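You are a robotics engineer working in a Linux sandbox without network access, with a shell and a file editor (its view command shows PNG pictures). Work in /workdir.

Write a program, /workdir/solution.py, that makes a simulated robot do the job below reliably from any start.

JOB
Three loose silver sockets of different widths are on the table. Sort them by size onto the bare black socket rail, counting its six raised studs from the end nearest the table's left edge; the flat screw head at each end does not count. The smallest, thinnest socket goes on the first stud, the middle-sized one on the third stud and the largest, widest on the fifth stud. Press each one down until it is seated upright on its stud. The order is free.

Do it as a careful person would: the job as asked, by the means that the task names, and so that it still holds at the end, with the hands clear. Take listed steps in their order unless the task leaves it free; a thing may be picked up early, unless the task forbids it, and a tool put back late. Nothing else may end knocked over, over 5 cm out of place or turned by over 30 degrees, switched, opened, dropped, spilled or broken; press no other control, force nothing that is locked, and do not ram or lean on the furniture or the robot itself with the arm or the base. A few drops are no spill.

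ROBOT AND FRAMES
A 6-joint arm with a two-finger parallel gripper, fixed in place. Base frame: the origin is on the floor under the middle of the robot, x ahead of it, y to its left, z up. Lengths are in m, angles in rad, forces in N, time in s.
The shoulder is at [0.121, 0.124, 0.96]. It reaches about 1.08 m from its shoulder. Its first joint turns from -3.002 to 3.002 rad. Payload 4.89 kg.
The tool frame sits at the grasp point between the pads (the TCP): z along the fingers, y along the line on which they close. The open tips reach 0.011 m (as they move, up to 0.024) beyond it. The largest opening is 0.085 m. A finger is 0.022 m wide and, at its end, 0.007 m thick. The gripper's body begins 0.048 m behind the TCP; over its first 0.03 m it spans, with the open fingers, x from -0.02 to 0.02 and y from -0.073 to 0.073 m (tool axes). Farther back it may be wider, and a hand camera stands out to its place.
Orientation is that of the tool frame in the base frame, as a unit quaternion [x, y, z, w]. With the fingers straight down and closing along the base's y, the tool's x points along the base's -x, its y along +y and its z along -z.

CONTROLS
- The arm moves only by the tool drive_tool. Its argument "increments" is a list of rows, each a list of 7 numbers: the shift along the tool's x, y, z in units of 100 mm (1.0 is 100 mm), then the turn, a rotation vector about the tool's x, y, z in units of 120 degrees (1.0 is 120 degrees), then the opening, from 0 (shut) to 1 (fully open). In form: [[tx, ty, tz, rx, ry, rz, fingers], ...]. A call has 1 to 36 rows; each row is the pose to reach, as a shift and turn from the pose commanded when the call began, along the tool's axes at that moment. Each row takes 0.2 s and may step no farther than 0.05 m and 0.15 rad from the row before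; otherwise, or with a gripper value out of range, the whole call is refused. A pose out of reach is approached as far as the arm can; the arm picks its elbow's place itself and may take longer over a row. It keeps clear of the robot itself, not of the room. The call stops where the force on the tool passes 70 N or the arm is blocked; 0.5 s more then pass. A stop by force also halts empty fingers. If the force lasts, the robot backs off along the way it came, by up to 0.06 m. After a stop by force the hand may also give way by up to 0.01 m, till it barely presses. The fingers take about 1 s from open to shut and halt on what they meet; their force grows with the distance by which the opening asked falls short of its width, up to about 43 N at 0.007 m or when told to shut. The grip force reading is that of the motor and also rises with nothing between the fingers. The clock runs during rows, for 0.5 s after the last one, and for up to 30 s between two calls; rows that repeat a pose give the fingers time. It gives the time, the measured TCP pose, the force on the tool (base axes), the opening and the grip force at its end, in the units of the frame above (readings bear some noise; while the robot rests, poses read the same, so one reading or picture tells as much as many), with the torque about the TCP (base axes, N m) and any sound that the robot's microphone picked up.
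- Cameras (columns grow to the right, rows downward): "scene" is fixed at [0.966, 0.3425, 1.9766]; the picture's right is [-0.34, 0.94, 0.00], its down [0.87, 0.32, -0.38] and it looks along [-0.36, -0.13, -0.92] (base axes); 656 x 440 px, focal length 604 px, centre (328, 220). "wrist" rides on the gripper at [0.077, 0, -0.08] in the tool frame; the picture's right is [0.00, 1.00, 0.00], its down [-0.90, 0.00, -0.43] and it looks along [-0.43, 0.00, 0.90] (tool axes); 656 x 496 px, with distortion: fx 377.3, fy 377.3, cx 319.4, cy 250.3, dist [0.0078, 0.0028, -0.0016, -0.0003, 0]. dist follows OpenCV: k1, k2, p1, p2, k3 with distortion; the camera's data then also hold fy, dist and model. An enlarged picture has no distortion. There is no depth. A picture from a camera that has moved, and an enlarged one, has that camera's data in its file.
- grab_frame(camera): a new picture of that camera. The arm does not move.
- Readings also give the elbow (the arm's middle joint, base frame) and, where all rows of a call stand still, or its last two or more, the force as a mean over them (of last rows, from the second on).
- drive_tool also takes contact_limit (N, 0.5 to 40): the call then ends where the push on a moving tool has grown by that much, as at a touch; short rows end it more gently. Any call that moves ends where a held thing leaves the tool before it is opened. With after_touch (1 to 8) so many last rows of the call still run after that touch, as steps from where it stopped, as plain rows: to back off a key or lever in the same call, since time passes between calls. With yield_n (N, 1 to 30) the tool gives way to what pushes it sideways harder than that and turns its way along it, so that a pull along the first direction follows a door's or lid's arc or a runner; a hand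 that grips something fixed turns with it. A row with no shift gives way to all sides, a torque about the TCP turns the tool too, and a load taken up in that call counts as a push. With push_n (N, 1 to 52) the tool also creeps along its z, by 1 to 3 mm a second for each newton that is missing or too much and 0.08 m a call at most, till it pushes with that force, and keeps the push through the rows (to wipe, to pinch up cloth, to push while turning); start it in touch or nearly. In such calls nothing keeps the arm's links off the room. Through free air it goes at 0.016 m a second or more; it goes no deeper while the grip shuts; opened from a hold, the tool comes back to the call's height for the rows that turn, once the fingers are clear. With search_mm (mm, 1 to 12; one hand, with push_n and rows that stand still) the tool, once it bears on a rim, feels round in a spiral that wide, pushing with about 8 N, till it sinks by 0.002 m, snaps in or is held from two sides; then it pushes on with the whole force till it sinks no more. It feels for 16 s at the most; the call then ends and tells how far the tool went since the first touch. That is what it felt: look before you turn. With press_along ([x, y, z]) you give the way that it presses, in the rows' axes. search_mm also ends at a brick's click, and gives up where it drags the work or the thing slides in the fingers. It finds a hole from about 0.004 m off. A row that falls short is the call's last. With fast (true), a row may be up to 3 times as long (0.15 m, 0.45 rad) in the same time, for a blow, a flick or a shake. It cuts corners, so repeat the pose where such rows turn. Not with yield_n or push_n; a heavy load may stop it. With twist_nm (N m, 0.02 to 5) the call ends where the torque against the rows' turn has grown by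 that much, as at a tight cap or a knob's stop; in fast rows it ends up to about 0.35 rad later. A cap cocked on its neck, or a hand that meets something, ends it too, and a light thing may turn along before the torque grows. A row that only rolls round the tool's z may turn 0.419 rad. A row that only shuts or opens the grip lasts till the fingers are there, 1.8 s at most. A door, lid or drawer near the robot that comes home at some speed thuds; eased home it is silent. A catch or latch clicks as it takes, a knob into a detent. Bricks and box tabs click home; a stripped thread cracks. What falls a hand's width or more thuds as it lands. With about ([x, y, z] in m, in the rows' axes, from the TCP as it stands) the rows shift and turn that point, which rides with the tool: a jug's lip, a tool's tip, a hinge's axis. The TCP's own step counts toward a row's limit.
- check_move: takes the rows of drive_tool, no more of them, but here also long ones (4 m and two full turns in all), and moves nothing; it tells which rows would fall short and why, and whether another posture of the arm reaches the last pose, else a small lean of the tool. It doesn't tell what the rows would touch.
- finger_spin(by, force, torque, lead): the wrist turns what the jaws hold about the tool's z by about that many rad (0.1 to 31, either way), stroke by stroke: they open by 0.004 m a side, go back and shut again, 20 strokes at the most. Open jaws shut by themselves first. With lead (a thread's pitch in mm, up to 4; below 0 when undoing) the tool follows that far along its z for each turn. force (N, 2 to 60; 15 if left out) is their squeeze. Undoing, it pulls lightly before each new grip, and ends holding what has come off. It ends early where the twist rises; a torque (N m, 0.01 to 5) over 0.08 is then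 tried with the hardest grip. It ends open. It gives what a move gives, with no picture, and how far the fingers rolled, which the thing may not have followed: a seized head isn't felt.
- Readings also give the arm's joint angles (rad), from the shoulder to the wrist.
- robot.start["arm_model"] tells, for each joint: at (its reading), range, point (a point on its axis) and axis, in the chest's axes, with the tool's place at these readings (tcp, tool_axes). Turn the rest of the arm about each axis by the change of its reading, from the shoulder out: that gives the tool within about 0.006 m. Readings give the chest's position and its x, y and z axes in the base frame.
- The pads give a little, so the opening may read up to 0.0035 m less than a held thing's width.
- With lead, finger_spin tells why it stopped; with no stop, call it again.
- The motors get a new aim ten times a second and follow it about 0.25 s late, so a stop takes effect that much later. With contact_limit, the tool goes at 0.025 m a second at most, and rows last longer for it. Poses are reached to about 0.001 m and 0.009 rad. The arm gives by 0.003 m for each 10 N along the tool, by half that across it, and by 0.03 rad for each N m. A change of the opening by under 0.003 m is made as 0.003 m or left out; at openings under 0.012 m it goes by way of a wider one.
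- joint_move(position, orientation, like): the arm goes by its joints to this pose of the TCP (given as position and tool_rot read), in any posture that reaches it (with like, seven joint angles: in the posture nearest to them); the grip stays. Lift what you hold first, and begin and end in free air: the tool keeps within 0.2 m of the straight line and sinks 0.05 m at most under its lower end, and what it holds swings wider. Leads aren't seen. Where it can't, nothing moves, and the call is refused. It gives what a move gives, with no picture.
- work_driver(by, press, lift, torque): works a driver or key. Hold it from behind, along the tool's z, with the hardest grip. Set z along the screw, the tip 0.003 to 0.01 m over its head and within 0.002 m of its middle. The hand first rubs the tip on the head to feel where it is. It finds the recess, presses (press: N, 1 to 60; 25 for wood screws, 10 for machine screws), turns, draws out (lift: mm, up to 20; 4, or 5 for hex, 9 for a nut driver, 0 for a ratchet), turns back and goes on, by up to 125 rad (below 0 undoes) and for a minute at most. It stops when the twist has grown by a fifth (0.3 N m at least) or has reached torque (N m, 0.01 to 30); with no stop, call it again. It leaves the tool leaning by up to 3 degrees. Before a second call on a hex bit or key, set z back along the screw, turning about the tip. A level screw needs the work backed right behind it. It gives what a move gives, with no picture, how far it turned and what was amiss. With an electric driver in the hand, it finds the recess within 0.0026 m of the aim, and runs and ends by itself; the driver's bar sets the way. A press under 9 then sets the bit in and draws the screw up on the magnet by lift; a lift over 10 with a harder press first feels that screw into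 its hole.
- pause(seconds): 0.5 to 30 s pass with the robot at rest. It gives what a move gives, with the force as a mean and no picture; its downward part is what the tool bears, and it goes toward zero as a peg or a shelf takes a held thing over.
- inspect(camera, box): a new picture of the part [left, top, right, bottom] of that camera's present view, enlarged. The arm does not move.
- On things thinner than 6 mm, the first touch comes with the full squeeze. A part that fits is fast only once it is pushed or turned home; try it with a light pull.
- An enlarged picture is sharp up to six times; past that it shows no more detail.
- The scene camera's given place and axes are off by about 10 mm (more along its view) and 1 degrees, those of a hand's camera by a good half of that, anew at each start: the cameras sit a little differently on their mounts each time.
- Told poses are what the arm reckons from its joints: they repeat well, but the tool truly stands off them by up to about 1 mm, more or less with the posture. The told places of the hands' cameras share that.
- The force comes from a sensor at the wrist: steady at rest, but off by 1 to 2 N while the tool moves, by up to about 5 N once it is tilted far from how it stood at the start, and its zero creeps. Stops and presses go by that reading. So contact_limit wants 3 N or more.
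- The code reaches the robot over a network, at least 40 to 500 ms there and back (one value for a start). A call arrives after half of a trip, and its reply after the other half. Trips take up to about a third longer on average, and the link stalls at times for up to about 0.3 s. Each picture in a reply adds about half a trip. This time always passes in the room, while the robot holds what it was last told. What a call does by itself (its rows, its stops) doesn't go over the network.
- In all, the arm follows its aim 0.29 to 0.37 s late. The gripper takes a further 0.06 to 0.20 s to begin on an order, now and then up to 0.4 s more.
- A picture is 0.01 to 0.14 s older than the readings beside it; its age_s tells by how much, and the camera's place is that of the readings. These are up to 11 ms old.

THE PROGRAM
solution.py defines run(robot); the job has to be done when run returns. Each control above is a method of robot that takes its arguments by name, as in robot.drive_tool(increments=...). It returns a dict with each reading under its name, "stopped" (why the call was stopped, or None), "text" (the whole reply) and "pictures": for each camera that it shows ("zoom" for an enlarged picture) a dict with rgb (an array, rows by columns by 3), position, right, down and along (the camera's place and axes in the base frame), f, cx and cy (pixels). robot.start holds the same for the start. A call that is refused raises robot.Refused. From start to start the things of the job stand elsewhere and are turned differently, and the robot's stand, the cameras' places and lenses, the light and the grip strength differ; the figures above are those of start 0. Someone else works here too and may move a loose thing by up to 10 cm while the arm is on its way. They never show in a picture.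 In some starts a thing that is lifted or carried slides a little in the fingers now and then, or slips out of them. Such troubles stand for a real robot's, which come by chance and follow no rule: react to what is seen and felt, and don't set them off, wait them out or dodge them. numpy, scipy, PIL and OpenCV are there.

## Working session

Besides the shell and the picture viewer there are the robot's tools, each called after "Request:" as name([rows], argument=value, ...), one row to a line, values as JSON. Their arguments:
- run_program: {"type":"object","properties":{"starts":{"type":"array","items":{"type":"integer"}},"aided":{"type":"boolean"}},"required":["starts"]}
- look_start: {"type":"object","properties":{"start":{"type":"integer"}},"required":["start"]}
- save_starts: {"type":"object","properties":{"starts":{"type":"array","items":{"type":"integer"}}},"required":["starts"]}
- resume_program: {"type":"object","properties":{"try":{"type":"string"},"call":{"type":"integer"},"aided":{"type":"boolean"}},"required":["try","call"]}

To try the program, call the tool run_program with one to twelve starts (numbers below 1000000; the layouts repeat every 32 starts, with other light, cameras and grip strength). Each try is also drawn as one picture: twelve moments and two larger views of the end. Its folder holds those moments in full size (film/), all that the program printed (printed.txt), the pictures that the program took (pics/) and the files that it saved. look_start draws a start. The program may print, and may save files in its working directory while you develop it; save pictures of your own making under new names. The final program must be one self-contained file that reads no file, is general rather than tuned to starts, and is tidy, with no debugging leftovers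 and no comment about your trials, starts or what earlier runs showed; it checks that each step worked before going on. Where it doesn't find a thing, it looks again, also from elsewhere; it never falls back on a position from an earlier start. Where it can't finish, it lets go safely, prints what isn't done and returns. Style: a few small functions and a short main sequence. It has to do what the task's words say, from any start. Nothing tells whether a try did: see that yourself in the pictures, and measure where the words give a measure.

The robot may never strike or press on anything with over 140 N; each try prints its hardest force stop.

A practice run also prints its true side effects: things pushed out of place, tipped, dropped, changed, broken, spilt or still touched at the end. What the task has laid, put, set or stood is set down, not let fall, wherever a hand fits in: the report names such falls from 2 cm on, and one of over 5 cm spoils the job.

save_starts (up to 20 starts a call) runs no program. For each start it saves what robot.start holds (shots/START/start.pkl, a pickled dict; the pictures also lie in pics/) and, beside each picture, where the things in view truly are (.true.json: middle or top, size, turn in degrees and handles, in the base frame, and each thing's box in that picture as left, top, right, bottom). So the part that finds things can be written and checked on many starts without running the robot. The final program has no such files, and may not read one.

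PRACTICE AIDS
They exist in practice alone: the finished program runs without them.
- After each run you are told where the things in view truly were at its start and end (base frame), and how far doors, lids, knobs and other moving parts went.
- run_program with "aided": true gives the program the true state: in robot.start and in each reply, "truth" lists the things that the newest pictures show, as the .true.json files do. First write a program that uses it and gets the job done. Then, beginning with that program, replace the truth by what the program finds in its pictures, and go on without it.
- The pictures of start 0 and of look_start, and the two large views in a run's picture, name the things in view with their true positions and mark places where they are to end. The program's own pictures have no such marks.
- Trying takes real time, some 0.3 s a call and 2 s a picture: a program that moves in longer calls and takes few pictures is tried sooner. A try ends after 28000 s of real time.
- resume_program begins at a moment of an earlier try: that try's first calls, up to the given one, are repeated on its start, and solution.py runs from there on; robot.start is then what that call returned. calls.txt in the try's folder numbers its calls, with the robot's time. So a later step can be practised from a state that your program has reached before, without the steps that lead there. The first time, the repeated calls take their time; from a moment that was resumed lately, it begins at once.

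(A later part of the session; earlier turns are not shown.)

View /workdir/runs/023_start26/film.png

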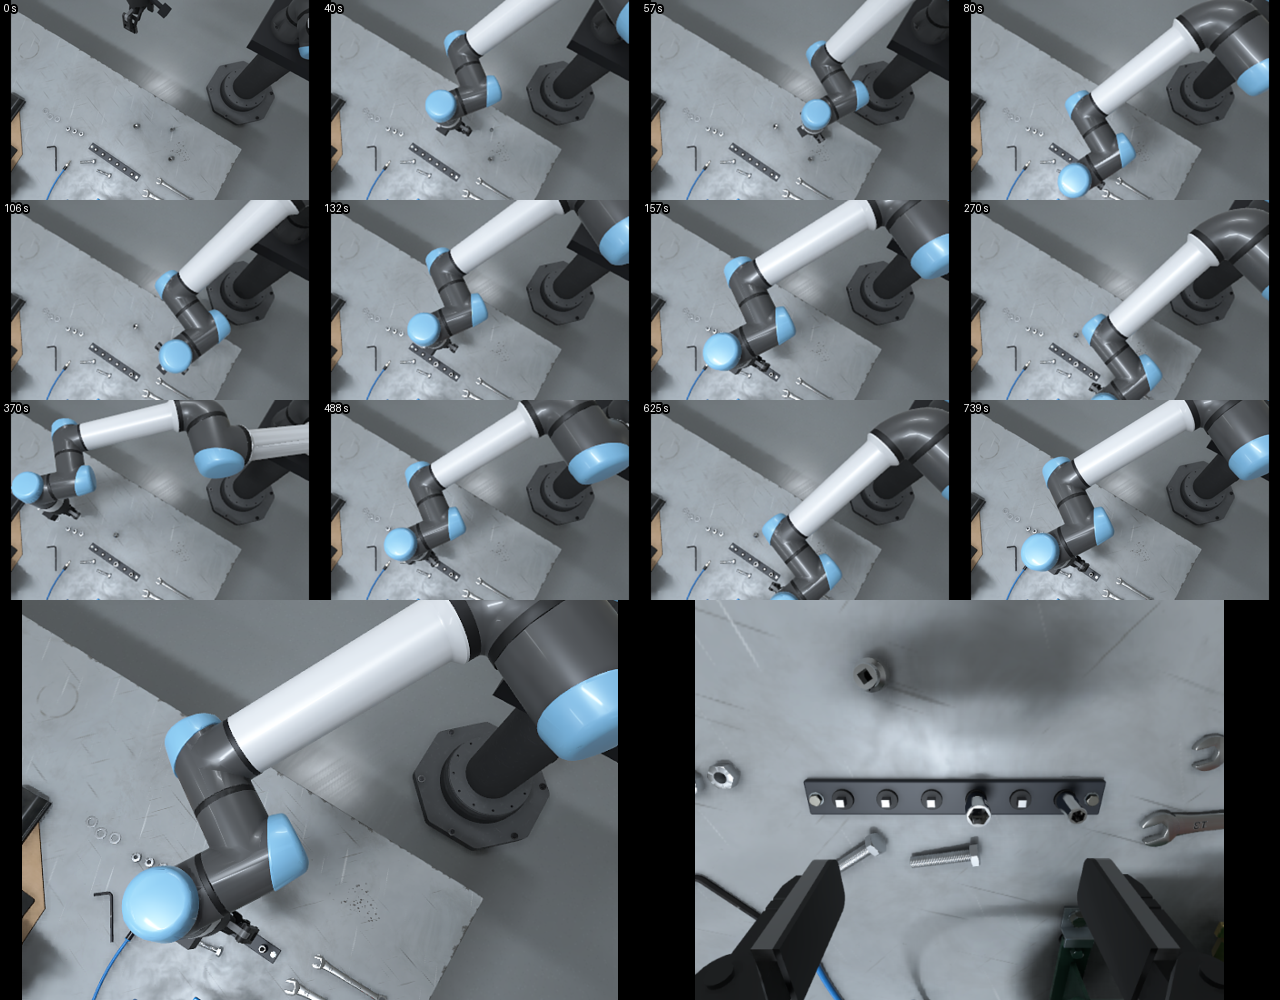

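```bash
cd /workdir; ls; cat src.py
```

```text
build.sh
cal.pkl
collect.py
dbg.py
drop.py
lg.py
lib.py
lm.py
ly4.pkl
ly5.pkl
lying.pkl
m.png
mont.py
ov.py
ov0.png
ov1.png
ov2.png
ov3.png
pics
runs
shots
size2.pkl
sm.sh
solution.py
src.py
src_v1.py
src_v2.py
src_v3.py
start0
t_cal.py
t_dim.py
t_end.py
t_find.py
t_find2.py
t_h2.py
t_h3.py
t_held.py
t_l0.py
t_ly.py
t_ly2.py
t_ly3.py
t_ly4.py
t_ly5.py
t_marg.py
t_moved.py
t_r2.py
t_rail.py
t_row.py
t_row2.py
t_size.py
t_size2.py
t_spot.py
t_sq.py
t_v.py
vis.py
"""Sorts three loose sockets by size onto the first, third and fifth stud of a socket rail."""
from collections import namedtuple
from itertools import product

import cv2
import numpy as np
from scipy.optimize import least_squares
from scipy.spatial.transform import Rotation

UP = np.array([0.0, 0.0, 1.0])
QUARTER = np.pi / 2
TABLE_Z = 0.720
SEAT_Z = TABLE_Z + 0.009                    # foot of a seated socket
STUD_Z = TABLE_Z + 0.015                    # top of a stud
PITCH = 0.033                               # from stud to stud
STUDS = (0, 2, 4)                           # for the small, middle and large socket
LENGTH, FOOT_RADIUS, SQUARE = 0.025, 0.00675, 0.0066
SIZES = np.arange(7, 17) * 0.001 + 0.0003   # across the flats of a socket's mouth
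LIKELY, SURE, FALLEN = 0.45, 0.6, 0.37      # least scores of a mouth, and of a socket on its side
WIDEST, TIPS = 0.085, 0.024                 # largest opening; shut fingertips beyond the TCP
GRIP = 0.0095                               # a held socket's mouth beyond the TCP
CARRY_Z = TABLE_Z + 0.071                   # of the TCP: a held socket clears a standing one
SLANT = 0.45                                # of the hand, to take a fallen socket and stand it up

Match = namedtuple("Match", "score place flats turn")


class Trouble(Exception):
    """A step did not work."""


class Socket:
    """A socket's size, its stud, and where its mouth is (None while it is lost)."""

    def __init__(self, mouth, stud):
        self.flats, self.place, self.stud = mouth.flats, mouth.place, stud
        self.width = 2 * rim_radius(self.flats) + 0.001
        self.seated = False


class Rail:
    """The studs, from the robot's left to its right; yaw points across the rail, away from the robot."""

    def __init__(self, pose):
        self.studs = pose[:3] + np.outer(np.arange(6) * PITCH, heading(pose[3]))
        self.middle, self.right, self.yaw = self.studs.mean(axis=0), pose[3], pose[3] + QUARTER
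        self.spare = self.at(0.0, -0.18, TABLE_Z + FOOT_RADIUS)     # room to stand up a fallen socket

    def at(self, right, behind, z):
        return level(self.middle + right * heading(self.right) + behind * heading(self.yaw), z)

    def behind(self, point):
        return (point - self.middle) @ heading(self.yaw)

    def leaves_room(self, point):
        """Whether the arm can stand over point; the compressor is close behind the rail."""
        return self.behind(point) < 0.02

    def covers(self, point):
        return abs(self.behind(point) + 0.005) < 0.025 and np.linalg.norm((point - self.middle)[:2]) < 0.125


# ---------------------------------------------------------------- geometry

def heading(yaw):
    return np.array([np.cos(yaw), np.sin(yaw), 0.0])


def level(point, z):
    return np.array([point[0], point[1], z])


def turned(rotation_vector):
    return Rotation.from_rotvec(rotation_vector).as_matrix()


def down(yaw, lean=0.0):
    """Tool axes with the hand camera looking towards yaw, and the fingers down but for a lean that way."""
    return turned(yaw * UP) @ turned([0.0, np.pi - lean, 0.0])


def wrap(angle, period):
    return (angle + period / 2) % period - period / 2


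def rim_radius(flats):
    return flats / np.sqrt(3) + 0.00095


def polygon(flats, turn, sides):
    """Points on a regular polygon's sides, and their normals, as complex numbers."""
    normals = np.repeat(np.exp(1j * (turn + np.arange(sides) * 2 * np.pi / sides)), 10)
    along = 0.86 * np.tan(np.pi / sides) * np.tile(np.linspace(-1, 1, 10), sides)
    return flats / 2 * normals * (1 + 1j * along), normals


def circle(radius):
    normals = np.exp(2j * np.pi * np.arange(60) / 60)
    return radius * normals, normals


# ---------------------------------------------------------------- pictures

class View:
    """A picture with its camera, corrected by the camera's shift and turn on its mount."""

    def __init__(self, picture, mount=np.zeros(6)):
        told = np.array([picture["right"], picture["down"], picture["along"]]).T
        self.picture = picture
        self.place, self.axes = picture["position"] + told @ mount[:3], told @ turned(mount[3:])
        self.f, self.centre = picture["f"], np.array([picture["cx"], picture["cy"]])

    def grey(self):
        return self.picture["rgb"].mean(axis=2, dtype=np.float32)

    def pixel(self, points):
        seen = (points - self.place) @ self.axes
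        return self.centre + self.f * seen[..., :2] / np.maximum(seen[..., 2:], 1e-6)

    def point(self, pixel, z):
        ray = self.axes @ np.append((pixel - self.centre) / self.f, 1.0)
        return self.place + ray * (z - self.place[2]) / ray[2]

    def plan(self, middle, half, cell, axes=np.eye(3)):
        """The square round middle along the first two axes, seen square on: grey values, places, which are in view."""
        steps = np.arange(-round(half / cell), round(half / cell) + 1) * cell
        places = middle + steps[None, :, None] * axes[:, 0] + steps[:, None, None] * axes[:, 1]
        grey, pixels = self.grey(), self.pixel(places).astype(np.float32)
        inside = cv2.remap(np.ones_like(grey), pixels, None, cv2.INTER_LINEAR) > 0.99
        return cv2.remap(grey, pixels, None, cv2.INTER_LINEAR, borderMode=cv2.BORDER_REPLICATE), places, inside


def brightness(grey, blur):
    return np.log(cv2.GaussianBlur(grey, (0, 0), blur) + 15)


def disc(size):
    return cv2.getStructuringElement(cv2.MORPH_ELLIPSE, (size, size))


def peaks(score, size, least):
    """Row and column of each local maximum above least, the strongest first."""
    found = np.argwhere((score >= cv2.dilate(score, np.ones((size, size), np.uint8))) & (score > least))
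    return found[np.argsort(-score[tuple(found.T)])]


def edge_field(grey, blur, spread=1):
    """Edges as complex numbers of twice their angle, sized against the strongest edge within spread."""
    dy, dx = np.gradient(cv2.GaussianBlur(np.log(grey + 15), (0, 0), blur))
    slope = (dx + 1j * dy) * blur
    strongest = cv2.dilate(abs(slope).astype(np.float32), np.ones((spread, spread), np.uint8))
    return slope * slope / (strongest ** 2 + 0.02 ** 2)


def outline_score(field, cell, points, normals):
    """For each cell, how well an outline centred on it follows the edges (up to 1)."""
    cells = np.rint(np.c_[points.imag, points.real] / cell).astype(int)
    half = abs(cells).max()
    kernel = np.zeros((2 * half + 1,) * 2, np.complex64)
    np.add.at(kernel, tuple(cells.T + half), normals ** 2 / len(points))
    return sum(cv2.filter2D(np.ascontiguousarray(part(field), np.float32), -1, part(kernel).copy(),
                            borderType=cv2.BORDER_CONSTANT) for part in (np.real, np.imag))


def edge_match(view, field, points, tangents):
    """How well the picture's edges follow each of these points in space along its tangent."""
    pixels = view.pixel(points)
    way = (view.pixel(points + 1e-4 * tangents) - pixels) @ [1, 1j]
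    real, imag = (cv2.remap(part(field).astype(np.float32), pixels.astype(np.float32), None, cv2.INTER_LINEAR)
                  for part in (np.real, np.imag))
    return -np.real((real - 1j * imag) * (way / abs(way)) ** 2)


def best_first(matches):
    return sorted(matches, key=lambda match: -match.score)


def climb(score, start, spread, rounds):
    """A local maximum of score, which takes a batch of guesses: (value, place)."""
    random = np.random.default_rng(0)
    for k in range(rounds):
        guesses = start + np.vstack([0 * spread, random.normal(size=(200, len(start))) * spread * 0.9 ** k])
        values = score(guesses)
        start = guesses[values.argmax()]
    return values.max(), start


def find_stud_row(view, middle, half):
    """Six evenly spaced light spots on a dark bar, as a rail's pose; None if there are none."""
    cell = 0.001
    grey, places, inside = view.plan(middle, half, cell)
    light = brightness(grey, 1.0)
    spot = cv2.GaussianBlur(light - cv2.morphologyEx(light, cv2.MORPH_OPEN, disc(13)), (0, 0), 2.0) * inside
    spots, spot = peaks(spot, 11, 0.15)[:600], cv2.dilate(spot, np.ones((3, 3), np.uint8))

    def read(image, cells):
        return image[tuple(np.clip(np.rint(cells).astype(int), 0, len(image) - 1).T)]

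    best, pose = 0.3, None
    for first in spots:
        for last in spots[abs(np.linalg.norm(spots - first, axis=1) * cell / (5 * PITCH) - 1) < 0.09]:
            line, side = np.linspace(first, last, 11), (last - first)[::-1] * [1, -1] * 0.03 / (5 * PITCH)
            beside = min(np.median(read(light, line + side)), np.median(read(light, line - side)))
            studs, gaps = line[::2], line[1::2]
            score = min(read(spot, studs).min() - read(spot, gaps).max(), 3 * (beside - read(light, gaps).mean()))
            left, right = places[tuple(first)], places[tuple(last)]
            if score > best and np.cross(right, left)[2] > 0:
                yaw = np.arctan2(*(right - left)[1::-1])
                best, pose = score, np.append((left + right) / 2 - 2.5 * PITCH * heading(yaw), yaw)
    return pose


def find_stud(view, guess, yaw, reach):
    """The middle of the light square within reach of guess; None if its four sides don't show."""
    cell, side = 0.000125, 46
    grey, places, inside = view.plan(guess, reach + 0.004, cell, turned(yaw * UP))
    sides = []
    for axis, band in ((0, (side - 11, 1)), (1, (1, side - 11))):
        rise = cv2.blur(np.tanh(np.gradient(brightness(grey, 3.0), axis=axis) * 10), band)
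        sides += [np.roll(rise, side // 2, axis), -np.roll(rise, -side // 2, axis)]
    score = np.sqrt(np.maximum(sides, 0)).mean(axis=0) * inside * (np.linalg.norm(places - guess, axis=2) <= reach)
    peak = np.unravel_index(score.argmax(), score.shape)
    return places[peak] if np.min(sides, axis=0)[peak] > 0.15 and score[peak] > 0 else None


def small_things(view, middle, half):
    """Places where edges run all ways within a socket's width, the plainest case first."""
    grey, places, inside = view.plan(middle, half, 0.001)
    dy, dx = np.gradient(brightness(grey, 1.0))
    size, angle = np.hypot(dx, dy), 2 * np.arctan2(dy, dx)
    total, real, imag = (cv2.GaussianBlur(size * part, (0, 0), 4.5) for part in (1, np.cos(angle), np.sin(angle)))
    return places[tuple(peaks((total - np.hypot(real, imag)) * inside, 25, 0.05).T)]


def find_mouth(view, guess, reach, sizes, cell=0.0002, axes=np.eye(3)):
    """The best hexagon in a ring within reach of guess, in the plane of the first two axes."""
    grey, places, inside = view.plan(guess, reach + 0.012, cell, axes)
    field, within = edge_field(grey, 1.0) * inside, np.linalg.norm(places - guess, axis=2) <= reach
    turns, mouths = np.radians(np.arange(0, 60, 5)), []
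    for flats in sizes:
        ring = outline_score(field, cell, *circle(rim_radius(flats)))
        sides = np.array([outline_score(field, cell, *polygon(flats, turn, 6)) for turn in turns])
        score = (2 * sides - np.roll(sides, 6, axis=0) + ring) / 3 * within
        peak = np.unravel_index(score.argmax(), score.shape)
        mouths.append(Match(score[peak], places[peak[1:]], flats, turns[peak[0]]))
    return best_first(mouths)[0]


def find_square(view, mouth):
    """The turn of the square hole, seen from straight above; two of its sides run along the hexagon's."""
    cell, middle = 0.0001, mouth.place - 0.02 * UP
    grey, places, _ = view.plan(middle, 0.006, cell)
    field, within = edge_field(grey, 1.2), np.linalg.norm(places - middle, axis=2) < 0.0006
    return max(mouth.turn + np.arange(3) * np.pi / 3,
               key=lambda turn: outline_score(field, cell, *polygon(SQUARE, turn, 4))[within].max())


def find_held(view, axes, guess, flats):
    """A held socket's pose, from its mouth and the near edge of its foot: (score, foot, axes)."""
    def spatial(numbers):
        return np.c_[numbers.real, numbers.imag, np.zeros(len(numbers))]

    mouth = find_mouth(view, guess, 0.012, [0.95 * flats, flats])
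    (sides, across), (ring, outward) = polygon(flats, mouth.turn, 6), circle(rim_radius(flats))
    near = np.exp(1j * (np.arctan2(axes[1, 0], axes[0, 0]) + np.linspace(-0.9, 0.9, 30)))
    points = np.vstack([spatial(sides), spatial(ring), spatial(near * FOOT_RADIUS) - LENGTH * UP])
    tangents = spatial(1j * np.concatenate([across, outward, near]))
    ray = (mouth.place - view.place) / np.linalg.norm(mouth.place - view.place)
    shifts = np.array([axes[:, 1], np.cross(axes[:, 1], ray), ray])

    def pose(x):
        tilt = turned(x[:, 3:4] * axes[:, 1] + x[:, 4:5] * axes[:, 0])
        return mouth.place + x[:, :3] @ shifts, tilt @ turned(x[:, 5:] * UP)

    def scorer(field):
        def score(x):
            top, turn = pose(x)
            turn = turn.transpose(0, 2, 1)
            match = edge_match(view, field, top[:, None] + points @ turn, tangents @ turn).mean(axis=1)
            return match - 0.04 * np.tanh((x[:, 3] / 0.06) ** 2)
        return score

    coarse, fine = scorer(edge_field(view.grey(), 2.5, 9)), scorer(edge_field(view.grey(), 1.2, 5))
    spread, seeds = np.array([0.0002, 0.0002, 0.001, 0.03, 0.015, 0.04]), []
    for depth in np.arange(-0.003, 0.013, 0.003):
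        tilted = np.array([[0, 0, depth, tilt, 0, 0] for tilt in np.arange(-0.6, 0.6, 0.02)])
        seeds += [np.array([0, 0, depth, 0, 0, 0]), tilted[coarse(tilted).argmax()]]
    rough = sorted((climb(coarse, x, spread, 15) for x in seeds), key=lambda fit: -fit[0])
    score, x = max((climb(fine, x, spread / 2, 30) for _, x in rough[:4]), key=lambda fit: fit[0])
    top, turn = (part[0] for part in pose(x[None]))
    return score, top - LENGTH * turn[:, 2], turn @ turned(mouth.turn * UP)


def lying_outline(axis, flats, ray):
    """The sides and ends of a socket lying at the end of ray, as complex numbers in the level plane there."""
    side, arc = np.cross(axis, ray) / np.linalg.norm(np.cross(axis, ray)), np.linspace(0.3, np.pi - 0.3, 20)[:, None]
    arch, lines = np.cos(arc) * side + np.sin(arc) * np.cross(axis, side), []
    for end, shoulder, radius in ((-0.0122, 0.0025, rim_radius(flats) + 0.0005), (0.0122, 0.005, FOOT_RADIUS)):
        length = np.linspace(end, shoulder, 20)[:, None] * axis
        lines += [length + radius * side, length - radius * side, end * axis + radius * arch]
    rays = ray + np.array(lines)
    return (rays * ray[2] / rays[..., 2:] - ray) @ [1, 1j, 0]


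def find_lying(view, guess, flats):
    """The best outline of a socket on its side near guess: its middle and the turn of its length."""
< truncated lines 363-428 >
        rows = [[*(way * min(k / count, 1)).tolist(), self.opening / WIDEST] for k in range(1, count + rest + 1)]
        self.note(self.robot.drive_tool(increments=rows, **options))
        return not self.reading["stopped"]

    def go(self, place, axes=None, within=0.003, **options):
        """A move through free air, repeated till the TCP is within this much of place."""
        for _ in range(3):
            if not self.move(place, axes, **options):
                raise Trouble("a move was stopped: " + self.reading["stopped"])
            if np.linalg.norm(self.place - place) < within:
                return
        if np.linalg.norm(self.place - place) > 0.003:
            raise Trouble("a pose is out of reach")

    def lower(self, z, step=0.002):
        """Straight down to z, or to the first touch."""
        self.move(level(self.place, z), step=step, rest=0, contact_limit=5)

    def rise(self, z):
        if self.place[2] < z - 0.002:
            self.move(level(self.place, z), step=0.015)

    def holds(self):
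        return self.opening == 0 and self.reading["width"] > 0.005

    def aim(self, point, yaw, distance):
        """Puts point into the middle of the hand camera's view, at this distance."""
        self.move(point - down(yaw) @ (distance * self.eye_axes[:, 2] + self.eye), down(yaw))

    def look(self, point=None, half=55):
        """The hand camera's whole view, or so many pixels round point, enlarged."""
        size = np.array(self.lens.picture["rgb"].shape[1::-1])
        box = np.r_[0, 0, size]
        if point is not None:
            seen = self.eye_axes.T @ (self.axes.T @ (point - self.place) - self.eye)
            middle = np.clip(self.lens.centre + self.lens.f * seen[:2] / seen[2], half, size - half)
            box = np.r_[middle - half, middle + half]
        reply = self.robot.inspect(camera="wrist", box=box.astype(int).tolist())
        return View(reply["pictures"]["zoom"], self.mount)


# ---------------------------------------------------------------- finding things

def spot_rail(arm):
    """The rail's rough pose from the scene camera, with the arm moved aside if it hides the rail."""
    picture = arm.robot.start["pictures"]["scene"]
    for swing in (0.0, 0.4, -0.8):
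        if swing:
            arm.move(turned(swing * UP) @ arm.place * [0.85, 0.85, 1.05])
            picture = arm.robot.grab_frame(camera="scene")["pictures"]["scene"]
        view = View(picture)
        pose = find_stud_row(view, view.point(view.centre, STUD_Z), 0.7)
        if pose is not None:
            return pose
    raise Trouble("the rail is not in sight")


def measure_rail(arm, pose):
    """Measures the rail from several sides, and with it how the hand camera sits on its mount."""
    for turn, distance in ((0.0, 0.27), (0.6, 0.3), (-0.6, 0.3), (0.0, 0.34)):
        arm.aim(Rail(pose).middle, Rail(pose).yaw + turn, distance)
        view = arm.look()
        seen = find_stud_row(view, Rail(pose).middle, 0.16)
        if seen is not None:
            break
    else:
        raise Trouble("the hand camera does not see the rail")
    pose, sightings = seen, []
    for turn, distance in ((0.0, None), (0.8, 0.21), (-0.8, 0.21), (0.0, 0.16)):
        rail = Rail(pose)
        if distance:
            arm.aim(rail.middle, rail.yaw + turn, distance)
            view = arm.look()
        tops = [find_stud(view, stud, rail.yaw, 0.011) for stud in rail.studs]
        sightings += [(view.picture, k, view.pixel(top)) for k, top in enumerate(tops) if top is not None]
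        pose, mount = fit_rail(sightings, pose, arm.mount)
        arm.set_mount(mount)
    if len(sightings) < 12:
        raise Trouble("too few studs were seen")
    return Rail(pose)


def survey(arm, rail):
    """Looks over the table from one place after another; yields enlarged views of the small things seen there."""
    for right, behind, z, turn in ((-0.12, -0.23, 1.03, 0.0), (0.03, -0.12, 0.96, 0.5), (-0.25, -0.12, 0.96, -0.3),
                                   (-0.02, -0.30, 0.98, 0.0), (-0.25, -0.30, 0.98, 0.0)):
        arm.rise(CARRY_Z + 0.02)
        arm.move(rail.at(right, behind, z), down(rail.yaw + turn), opening=WIDEST)
        spots = small_things(arm.look(), level(arm.place, TABLE_Z + LENGTH), 0.4)
        spots = [spot for spot in spots if rail.leaves_room(spot) and not rail.covers(spot)]
        yield [(arm.look(spot), spot) for spot in sorted(spots, key=lambda spot: rail.behind(spot) > -0.03)[:10]]


def standing_mouths(arm, rail, views):
    """Goes close to each likely mouth in these views; yields it once two looks running agree on its size."""
    for mouth in best_first(find_mouth(view, spot, 0.03, SIZES, 0.00025) for view, spot in views):
        for turn in (0.0, 0.6, -0.6):
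            if mouth.score < LIKELY or not rail.leaves_room(mouth.place):
                break
            arm.move(mouth.place + 0.05 * UP, down(rail.yaw + turn))
            before, mouth = mouth, find_mouth(arm.look(mouth.place), mouth.place, 0.008, SIZES)
            if mouth.score > SURE and mouth.flats == before.flats:
                yield mouth
                break


def find_sockets(arm, rail):
    """The three sockets, each with its stud."""
    mouths = {}
    for views in survey(arm, rail):
        for mouth in standing_mouths(arm, rail, views):
            mouths[mouth.flats] = mouth
            if len(mouths) == len(STUDS):
                return [Socket(mouths[flats], stud) for flats, stud in zip(sorted(mouths), STUDS)]
    raise Trouble(f"only {len(mouths)} of the sockets were found")


def see(arm, socket, place, reach):
    """The socket's mouth within reach of place; None if it isn't there."""
    mouth = find_mouth(arm.look(place), place, reach, [socket.flats])
    return mouth if mouth.score > LIKELY else None


# ---------------------------------------------------------------- handling a socket

def grasp(arm, socket, grip, axes):
    """Comes down with the TCP to grip, shuts the fingers on the socket and lifts it."""
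    arm.go(grip + 0.02 * UP, axes, within=0.001)
    arm.lower(grip[2], step=0.004)
    if arm.place[2] > grip[2] + 0.004:
        raise Trouble("something is in the fingers' way")
    arm.move(opening=0, rest=2)
    if abs(arm.reading["width"] - socket.width) > 0.002:
        arm.move(opening=socket.width + 0.02, rest=2)
        raise Trouble("the grip missed")
    arm.go(level(arm.place, CARRY_Z), step=0.015)


def let_go(arm, socket):
    """Sets a held socket down at its place, and draws the open hand up and upright."""
    if arm.holds():
        arm.rise(CARRY_Z)
        arm.move(level(socket.place, CARRY_Z), step=0.025)
        arm.lower(TABLE_Z + 0.015)
    arm.move(opening=socket.width + 0.02, rest=2)
    arm.rise(CARRY_Z + 0.02)
    arm.move(axes=down(np.arctan2(-arm.axes[0, 1], arm.axes[1, 1])))


def lay_aside(arm, rail, socket, way):
    """Takes a socket whose foot points this way to the spare place, and lays it down with its foot to the right."""
    yaw = rail.yaw + wrap(way - rail.yaw, np.pi)
    arm.go(arm.place, down(rail.yaw))
    grasp(arm, socket, level(socket.place, TABLE_Z + TIPS + 0.002), down(yaw))
    socket.place = rail.spare
    arm.go(level(rail.spare, CARRY_Z), down(rail.yaw), step=0.025)
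    arm.go(arm.place, down(yaw + rail.right - way))
    let_go(arm, socket)


def tip_up(arm, rail, socket, way):
    """Looks at a lying socket's near end; if that is its mouth, takes it there aslant and sets it on its foot."""
    end, face = socket.place - LENGTH / 2 * heading(way), np.c_[heading(way + QUARTER), UP]
    arm.go(level(end, TABLE_Z + 0.06), down(way, SLANT))
    if find_mouth(arm.look(end), end, 0.005, [socket.flats], axes=face).score < LIKELY:
        return False
    grip = level(end + 0.0015 * heading(way), TABLE_Z + TIPS + 0.004)
    grasp(arm, socket, grip, down(way, SLANT))
    arm.go(level(socket.place, CARRY_Z), down(rail.right, SLANT - QUARTER))
    let_go(arm, socket)
    socket.place = level(socket.place - (grip - end)[2] * heading(rail.right), TABLE_Z + LENGTH)
    return True


def stand_up(arm, rail, socket, place):
    """Stands up the socket that seems to lie at place; returns whether that was done."""
    for turn in (0.0, -0.5, 0.5, -0.25, 0.25):
        if not rail.leaves_room(place):
            break
        arm.go(level(place, CARRY_Z), down(rail.yaw + turn), opening=socket.width + 0.02)
        lying = find_lying(arm.look(place, 70), place, socket.flats)
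        if lying.score < FALLEN or not rail.leaves_room(lying.place):
            continue
        socket.place, way, skew = lying.place, lying.turn, wrap(lying.turn - rail.right, np.pi)
        if np.linalg.norm(lying.place - rail.spare) < 0.04 and abs(skew) < 0.5:
            if tip_up(arm, rail, socket, rail.right + skew):
                return True
            way = rail.right + skew + np.pi
        lay_aside(arm, rail, socket, way)
        place = rail.spare
    return False


def find_again(arm, rail, socket):
    """Looks for a lost socket, and stands it up if it has fallen over."""
    for views in survey(arm, rail):
        for mouth in standing_mouths(arm, rail, views):
            if mouth.flats == socket.flats:
                socket.place = mouth.place
                return
        matches = best_first(find_lying(view, spot, socket.flats) for view, spot in views)
        if any(stand_up(arm, rail, socket, lying.place) for lying in matches if lying.score > FALLEN):
            return
    raise Trouble("the socket was not found again")


def pick(arm, rail, socket, lean):
    """Takes the socket by its top, the fingers square to its hole; returns its hexagon's turn in the hand."""
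    sideways = min(rail.right, rail.right + np.pi, key=lambda yaw: heading(yaw) @ socket.place)
    axes = down(rail.yaw if rail.behind(socket.place) < -0.12 else sideways)
    arm.rise(CARRY_Z + 0.012)
    arm.move(socket.place + 0.06 * UP - axes @ level(arm.eye, 0), axes, opening=socket.width + 0.02)
    view = arm.look(socket.place)
    mouth = find_mouth(view, socket.place, 0.012, [socket.flats])
    yaw = rail.yaw + wrap(find_square(view, mouth) - rail.yaw, QUARTER)
    arm.go(mouth.place + 0.04 * UP, down(yaw, lean))
    mouth = see(arm, socket, mouth.place, 0.005)
    if mouth is None:
        raise Trouble("the socket is no longer where it was")
    socket.place = mouth.place
    grasp(arm, socket, mouth.place - GRIP * down(yaw, lean)[:, 2], down(yaw, lean))
    return mouth.turn - yaw


def line_up(arm, rail, socket, turn):
    """Sets the held socket upright and square just over its stud; returns its foot's depth under the TCP."""
    view = arm.look(arm.place + 0.02 * arm.axes[:, 2], 75)
    score, foot, axes = find_held(view, arm.axes, arm.place + GRIP * arm.axes[:, 2], socket.flats)
    tilt = np.cross(axes[:, 2], UP)
    if score < 0.35 or np.linalg.norm(tilt) > 0.17:
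        raise Trouble("the socket does not hang upright in the fingers")
    stud = rail.studs[socket.stud]
    top = find_stud(arm.look(stud), stud, rail.yaw, 0.004)
    spin = wrap(rail.yaw + turn - np.arctan2(axes[1, 0], axes[0, 0]), np.pi / 3)
    fix = turned(spin * UP) @ turned(tilt * (np.linalg.norm(tilt) > 0.035))
    offset = fix @ (arm.place - foot)
    arm.go((stud if top is None else top) + 0.005 * UP + offset, fix @ arm.axes, within=0.0005, step=0.01)
    return offset[2]


def put_on(arm, rail, socket):
    """Fetches the socket, brings it in from the rail's front, lowers it over its stud and lets go."""
    stud, forward = rail.studs[socket.stud], heading(rail.yaw)
    over, top = level(stud + 0.008 * forward, CARRY_Z), level(stud, SEAT_Z + LENGTH + 0.001)
    lean = arm.lean_for(over, rail.yaw)
    turn = pick(arm, rail, socket, lean)
    arm.go(over - 0.05 * forward, down(rail.yaw, lean), step=0.025)
    for _ in range(3):
        arm.go(over, down(rail.yaw, lean), step=0.02)
        depth = line_up(arm, rail, socket, turn)
        arm.lower(SEAT_Z + depth - 0.002)
        if not arm.holds():
            raise Trouble("the socket slipped out")
        if arm.place[2] - depth < STUD_Z - 0.0025 and see(arm, socket, top, 0.0025):
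            socket.place = top
            arm.move(opening=socket.width + 0.014, rest=2)
            return
        arm.rise(CARRY_Z)
    raise Trouble("the socket does not go over its stud")


def press(arm, rail, socket):
    """Presses the socket down with the shut fingertips, harder each time, till it snaps home."""
    top = level(rail.studs[socket.stud], SEAT_Z + LENGTH + 0.001)
    arm.rise(CARRY_Z)
    axes = down(rail.yaw, arm.lean_for(level(top, CARRY_Z), rail.yaw))
    arm.go(level(top - TIPS * axes[:, 2], CARRY_Z), axes)
    mouth = see(arm, socket, top, 0.004)
    if mouth is None:
        raise Trouble("the socket is not standing on its stud")
    touch = mouth.place - TIPS * axes[:, 2]
    arm.move(opening=0)
    arm.go(touch + 0.005 * UP, axes, within=0.0007)
    arm.lower(touch[2] - 0.005)
    if abs(arm.place[2] - touch[2]) > 0.003:
        raise Trouble("the socket's top is not at the height of a socket on a stud")
    for force in (15, 25, 35, 43, 48):
        pushed = arm.move(rest=6, push_n=force)
        socket.seated = "snap" in str(arm.reading.get("heard"))
        if socket.seated or not pushed:
            break
    arm.move(arm.place + 0.045 * UP, step=0.01)
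    if not socket.seated:
        raise Trouble("the socket did not snap home")


def seat(arm, rail, socket):
    """One attempt at a socket, ending with an empty hand."""
    try:
        if socket.place is None:
            find_again(arm, rail, socket)
        put_on(arm, rail, socket)
        press(arm, rail, socket)
    except (Trouble, arm.robot.Refused) as trouble:
        print(f"Stud {socket.stud + 1}: {trouble}.")
        let_go(arm, socket)


def check(arm, rail, sockets):
    """Looks which sockets stand on their studs; the others count as lost."""
    arm.rise(CARRY_Z + 0.02)
    arm.move(opening=WIDEST)
    arm.aim(rail.middle, rail.yaw, 0.22)
    for socket in sockets:
        mouth = see(arm, socket, level(rail.studs[socket.stud], SEAT_Z + LENGTH), 0.004)
        socket.place = mouth.place if mouth else None
        socket.seated = socket.seated and mouth is not None


def run(robot):
    arm, sockets = Arm(robot), []
    try:
        rail = measure_rail(arm, spot_rail(arm))
        sockets = find_sockets(arm, rail)
        for _ in range(3):
            for socket in sockets:
                if not socket.seated:
                    seat(arm, rail, socket)
            check(arm, rail, sockets)
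            if all(socket.seated for socket in sockets):
                print("All three sockets are seated.")
                return
    except (Trouble, robot.Refused) as trouble:
        print(f"Stopped: {trouble}.")
    done = [socket.stud for socket in sockets if socket.seated]
    print("Not done: the sockets for studs", [stud + 1 for stud in STUDS if stud not in done])
```

```bash
cd /workdir; sed -n 290,372p src.py; cat dbg.py drop.py build.sh sm.sh; cp src.py src_v4.py; cp src.py solution.py
```

```text
    top, turn = (part[0] for part in pose(x[None]))
    return score, top - LENGTH * turn[:, 2], turn @ turned(mouth.turn * UP)


def lying_outline(axis, flats, ray):
    """The sides and ends of a socket lying at the end of ray, as complex numbers in the level plane there."""
    side, arc = np.cross(axis, ray) / np.linalg.norm(np.cross(axis, ray)), np.linspace(0.3, np.pi - 0.3, 20)[:, None]
    arch, lines = np.cos(arc) * side + np.sin(arc) * np.cross(axis, side), []
    for end, shoulder, radius in ((-0.0122, 0.0025, rim_radius(flats) + 0.0005), (0.0122, 0.005, FOOT_RADIUS)):
        length = np.linspace(end, shoulder, 20)[:, None] * axis
        lines += [length + radius * side, length - radius * side, end * axis + radius * arch]
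    rays = ray + np.array(lines)
    return (rays * ray[2] / rays[..., 2:] - ray) @ [1, 1j, 0]


def find_lying(view, guess, flats):
    """The best outline of a socket on its side near guess: its middle and the turn of its length."""
    cell, guess = 0.0003, view.point(view.pixel(guess), TABLE_Z + rim_radius(flats) + 0.0005)
    grey, places, inside = view.plan(guess, 0.035, cell)
    unshaded = 55 * (grey + 15) / np.exp(cv2.GaussianBlur(np.log(grey + 15), (0, 0), 5)) - 15
    field, matches = edge_field(unshaded, 1.0) * inside, []
    for yaw, dip in product(np.radians(np.arange(0, 360, 6)), (0.0, 0.14)):
        parts = [outline_score(field, cell, line, 1j * np.gradient(line) / abs(np.gradient(line)))
                 for line in lying_outline(heading(yaw) - dip * UP, flats, guess - view.place)]
        score = (np.mean(parts, axis=0) + np.min(parts, axis=0)) / 2
        peak = np.unravel_index(score.argmax(), score.shape)
        matches.append(Match(score[peak], places[peak], flats, yaw))
    return best_first(matches)[0]


def fit_rail(sightings, pose, mount):
    """Fits the rail's pose and the hand camera's error on its mount to the studs seen so far."""
    def misfit(x):
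        errors = [x[4:7] / 0.005, x[7:] / 0.012, [(x[2] - STUD_Z) / 0.0005]]
        for picture, k, pixel in sightings:
            view, stud = View(picture, x[4:]), Rail(x).studs[k]
            errors.append((view.pixel(stud) - pixel) * np.linalg.norm(stud - view.place) / view.f / 0.0003)
        return np.concatenate(errors)

    fit = least_squares(misfit, np.r_[pose, mount], loss="soft_l1", x_scale=0.001)
    return fit.x[:4], fit.x[4:]


# ---------------------------------------------------------------- the arm

class Arm:
    """Straight moves to poses in the base frame, and pictures from the hand camera."""

    def __init__(self, robot):
        self.robot, self.opening = robot, WIDEST
        self.note(robot.start)
        self.set_mount(np.zeros(6))

    def note(self, reading):
        self.reading, self.place = reading, np.array(reading["position"])
        self.axes = Rotation.from_quat(reading["tool_rot"]).as_matrix()

    def set_mount(self, mount):
        """Keeps the hand camera's error on its mount, and its place and axes in the tool's frame."""
        start = self.robot.start
        into_tool = Rotation.from_quat(start["tool_rot"]).as_matrix().T
        self.mount, self.lens = mount, View(start["pictures"]["wrist"], mount)
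        self.eye, self.eye_axes = into_tool @ (self.lens.place - start["position"]), into_tool @ self.lens.axes

    def way_to(self, place, axes):
        """The shift and the turn to a pose, along the tool's axes and in the units of a row."""
        shift = np.zeros(3) if place is None else self.axes.T @ (place - self.place)
        turn = np.zeros(3) if axes is None else Rotation.from_matrix(self.axes.T @ axes).as_rotvec()
        return np.r_[shift / 0.1, turn / np.radians(120)]

    def lean_for(self, place, yaw):
        """The least lean with which the arm reaches a little beyond place."""
        for lean in np.arange(0.0, 0.2, 0.02):
            row = [*self.way_to(place + 0.005 * heading(yaw), down(yaw, lean)).tolist(), self.opening / WIDEST]
            if "would fall short" not in self.robot.check_move(increments=[row]):
                return lean
        raise Trouble("the stud is out of reach")

    def move(self, place=None, axes=None, opening=None, step=0.045, rest=1, **options):
        """One call of drive_tool; returns whether it ran to its end."""
        way, self.opening = self.way_to(place, axes), self.opening if opening is None else opening
        count = np.ceil(max(np.linalg.norm(way[:3]) * 0.1 / step, np.linalg.norm(way[3:]) * 15, 1))
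        count = int(min(count, 36 - rest))


# ---- practice-only tracing
import pickle as _pickle, time as _time
_LOG = []; _OUT = []; _ST = {}
def _say(*a):
    _OUT.append(' '.join(str(x) for x in a))
def _r(x, n=4):
    return None if x is None else np.round(x, n).tolist()
def _wrap(name, show):
    f = globals()[name]
    def g(*a, **k):
        r = f(*a, **k); _say('  ', name, show(r, a)); return r
    globals()[name] = g
_wrap('find_mouth', lambda r, a: f'{r.score:.2f} {_r(r.place)} {r.flats*1e3:.1f} turn {np.degrees(r.turn):.0f} off {_r((r.place-a[1])[:2]*1e3,1)}')
_wrap('find_lying', lambda r, a: f'{r.score:.2f} {_r(r.place)} turn {np.degrees(r.turn):.0f}')
_wrap('find_square', lambda r, a: f'{np.degrees(r):.0f}')
_wrap('find_held', lambda r, a: f'{r[0]:.2f} foot-tcp {_r(a[1].T@(r[1]-_ST["arm"].place)*1e3,1)} tilt {_r(np.degrees(a[1].T@r[2][:,2])[:2],1)}')
_wrap('fit_rail', lambda r, a: f'{len(a[0])} {_r(r[0])} {_r(r[1][:3]*1e3,1)} {_r(np.degrees(r[1][3:]),2)}')
_wrap('find_stud_row', lambda r, a: _r(r))
_fs = find_stud
def find_stud(view, guess, yaw, reach):
    r = _fs(view, guess, yaw, reach)
    if reach < 0.01: _say('   find_stud', None if r is None else _r((r - guess)[:2] * 1e3, 1))
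    return r
def _enter(name):
    f = globals()[name]
    def g(*a, **k):
        _ST['tag'] = name; _say(name, [getattr(x, 'stud') for x in a if isinstance(x, Socket)]); return f(*a, **k)
    globals()[name] = g
for _n in _TRACED: _enter(_n)
_mv = Arm.move
def _move(self, *a, **k):
    _ST['arm'] = self; r = _mv(self, *a, **k); x = self.reading; _ST['n'] = _ST.get('n', 0) + 1
    _say('     #%d' % _ST['n'], x['time_s'], x['position'], x['wrist_force'], x['width'], {q: k[q] for q in k if q in ('push_n', 'contact_limit')} or '', x.get('heard', ''), (x['stopped'] or '')[:110])
    return r
Arm.move = _move
_lk = Arm.look
def _look(self, *a, **k):
    v = _lk(self, *a, **k); _ST['n'] = _ST.get('n', 0) + 1
    _say('     #%d look' % _ST['n'], len(_LOG), _ST.get('truth', ''))
    pic = dict(v.picture); pic['rgb'] = cv2.imencode('.png', pic['rgb'])[1]
    _LOG.append(dict(tag=_ST.get('tag'), pic=pic, mount=self.mount, p=self.place, R=self.axes, args=a, truth=_ST.get('full')))
    return v
Arm.look = _look
_run = run
def run(robot):
    insp = robot.inspect
    class Proxy:
        def __getattr__(s, n): return getattr(robot, n)
        def check_move(s, **k):
            _ST['n'] = _ST.get('n', 0) + 1; return robot.check_move(**k)
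        def inspect(s, **k):
            r = insp(**k)
            if 'truth' in r:
                _ST['full'] = r['truth']; _ST['truth'] = [(t['size'][0], t['centre'], t['yaw'], t['tilt']) for t in r['truth'] if t['name'] == 'socket']
            return r
    import builtins
    def pr(*a): _say('PRINT', *a); builtins.print(*a)
    globals()['print'] = pr
    try: _run(Proxy())
    finally:
        open('trace.txt', 'w').write('\n'.join(_OUT)); _pickle.dump(_LOG, open('log.pkl', 'wb'))


# ---- practice-only: emulate a slip-out
_grasp = grasp
_DROPS = {}
def grasp(arm, socket, grip, axes):
    _grasp(arm, socket, grip, axes)
    rnd = np.random.default_rng(int(abs(arm.robot.start['pictures']['wrist']['right'][2]) * 1e7) % 1000)
    k = STUDS[(0, 0, 1, 2)[rnd.integers(4)]]
    if socket.stud == k and k not in _DROPS:
        _DROPS[k] = 1
        rail = _ST['rail']; stud = rail.studs[k]
        f = rnd.uniform(0, 0.8)
        goal = level(arm.place + f * (stud - 0.04 * heading(rail.yaw) - arm.place), CARRY_Z)
        arm.move(goal, down(rail.yaw + rnd.uniform(-0.5, 0.5), rnd.uniform(0.1, 0.2)), step=0.025)
        arm.move(arm.place + 0.02 * heading(rail.yaw), opening=socket.width + 0.006, step=0.005)
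        arm.move(opening=0, rest=2)
        _say('PRINT emulated drop', k, f)
        raise Trouble('emulated slip')
_mr = measure_rail
def measure_rail(*a):
    _ST['rail'] = _mr(*a); return _ST['rail']
#!/bin/bash
cd /workdir
{ cat src.py; echo; echo "_TRACED = [n for n in ('spot_rail','measure_rail','find_sockets','find_again','pick','line_up','put_on','press','let_go','check','stand_up','lay_aside','tip_up') if n in globals()]"; cat dbg.py; } > solution.py
python3 -c "import solution"
#!/bin/bash
for d in /workdir/runs/$1_*; do echo "$(basename $d): $(grep -E "find_held|find_stud None|PRINT|find_again|stand_up|lay_aside|tip_up|find_lying 0.[3-9]" $d/trace.txt | tr -s ' ' | sed 's/find_held/H/; s/foot-tcp //; s/tilt //; s/PRINT All three sockets are seated./OK/' | tr '\n' ';' | cut -c1-${2:-500}) snaps: $(grep -o "push_n': [0-9]*} snap" $d/trace.txt | grep -o '[0-9]*' | tr '\n' ' ')"; done
```

```bash
cd /workdir; cmp src.py solution.py && echo same; ls runs | tail -8; wc -l solution.py
```

```text
same
021_start21
022_start20
023_start18
023_start20
023_start21
023_start26
023_start4
023_start7
698 solution.py
```

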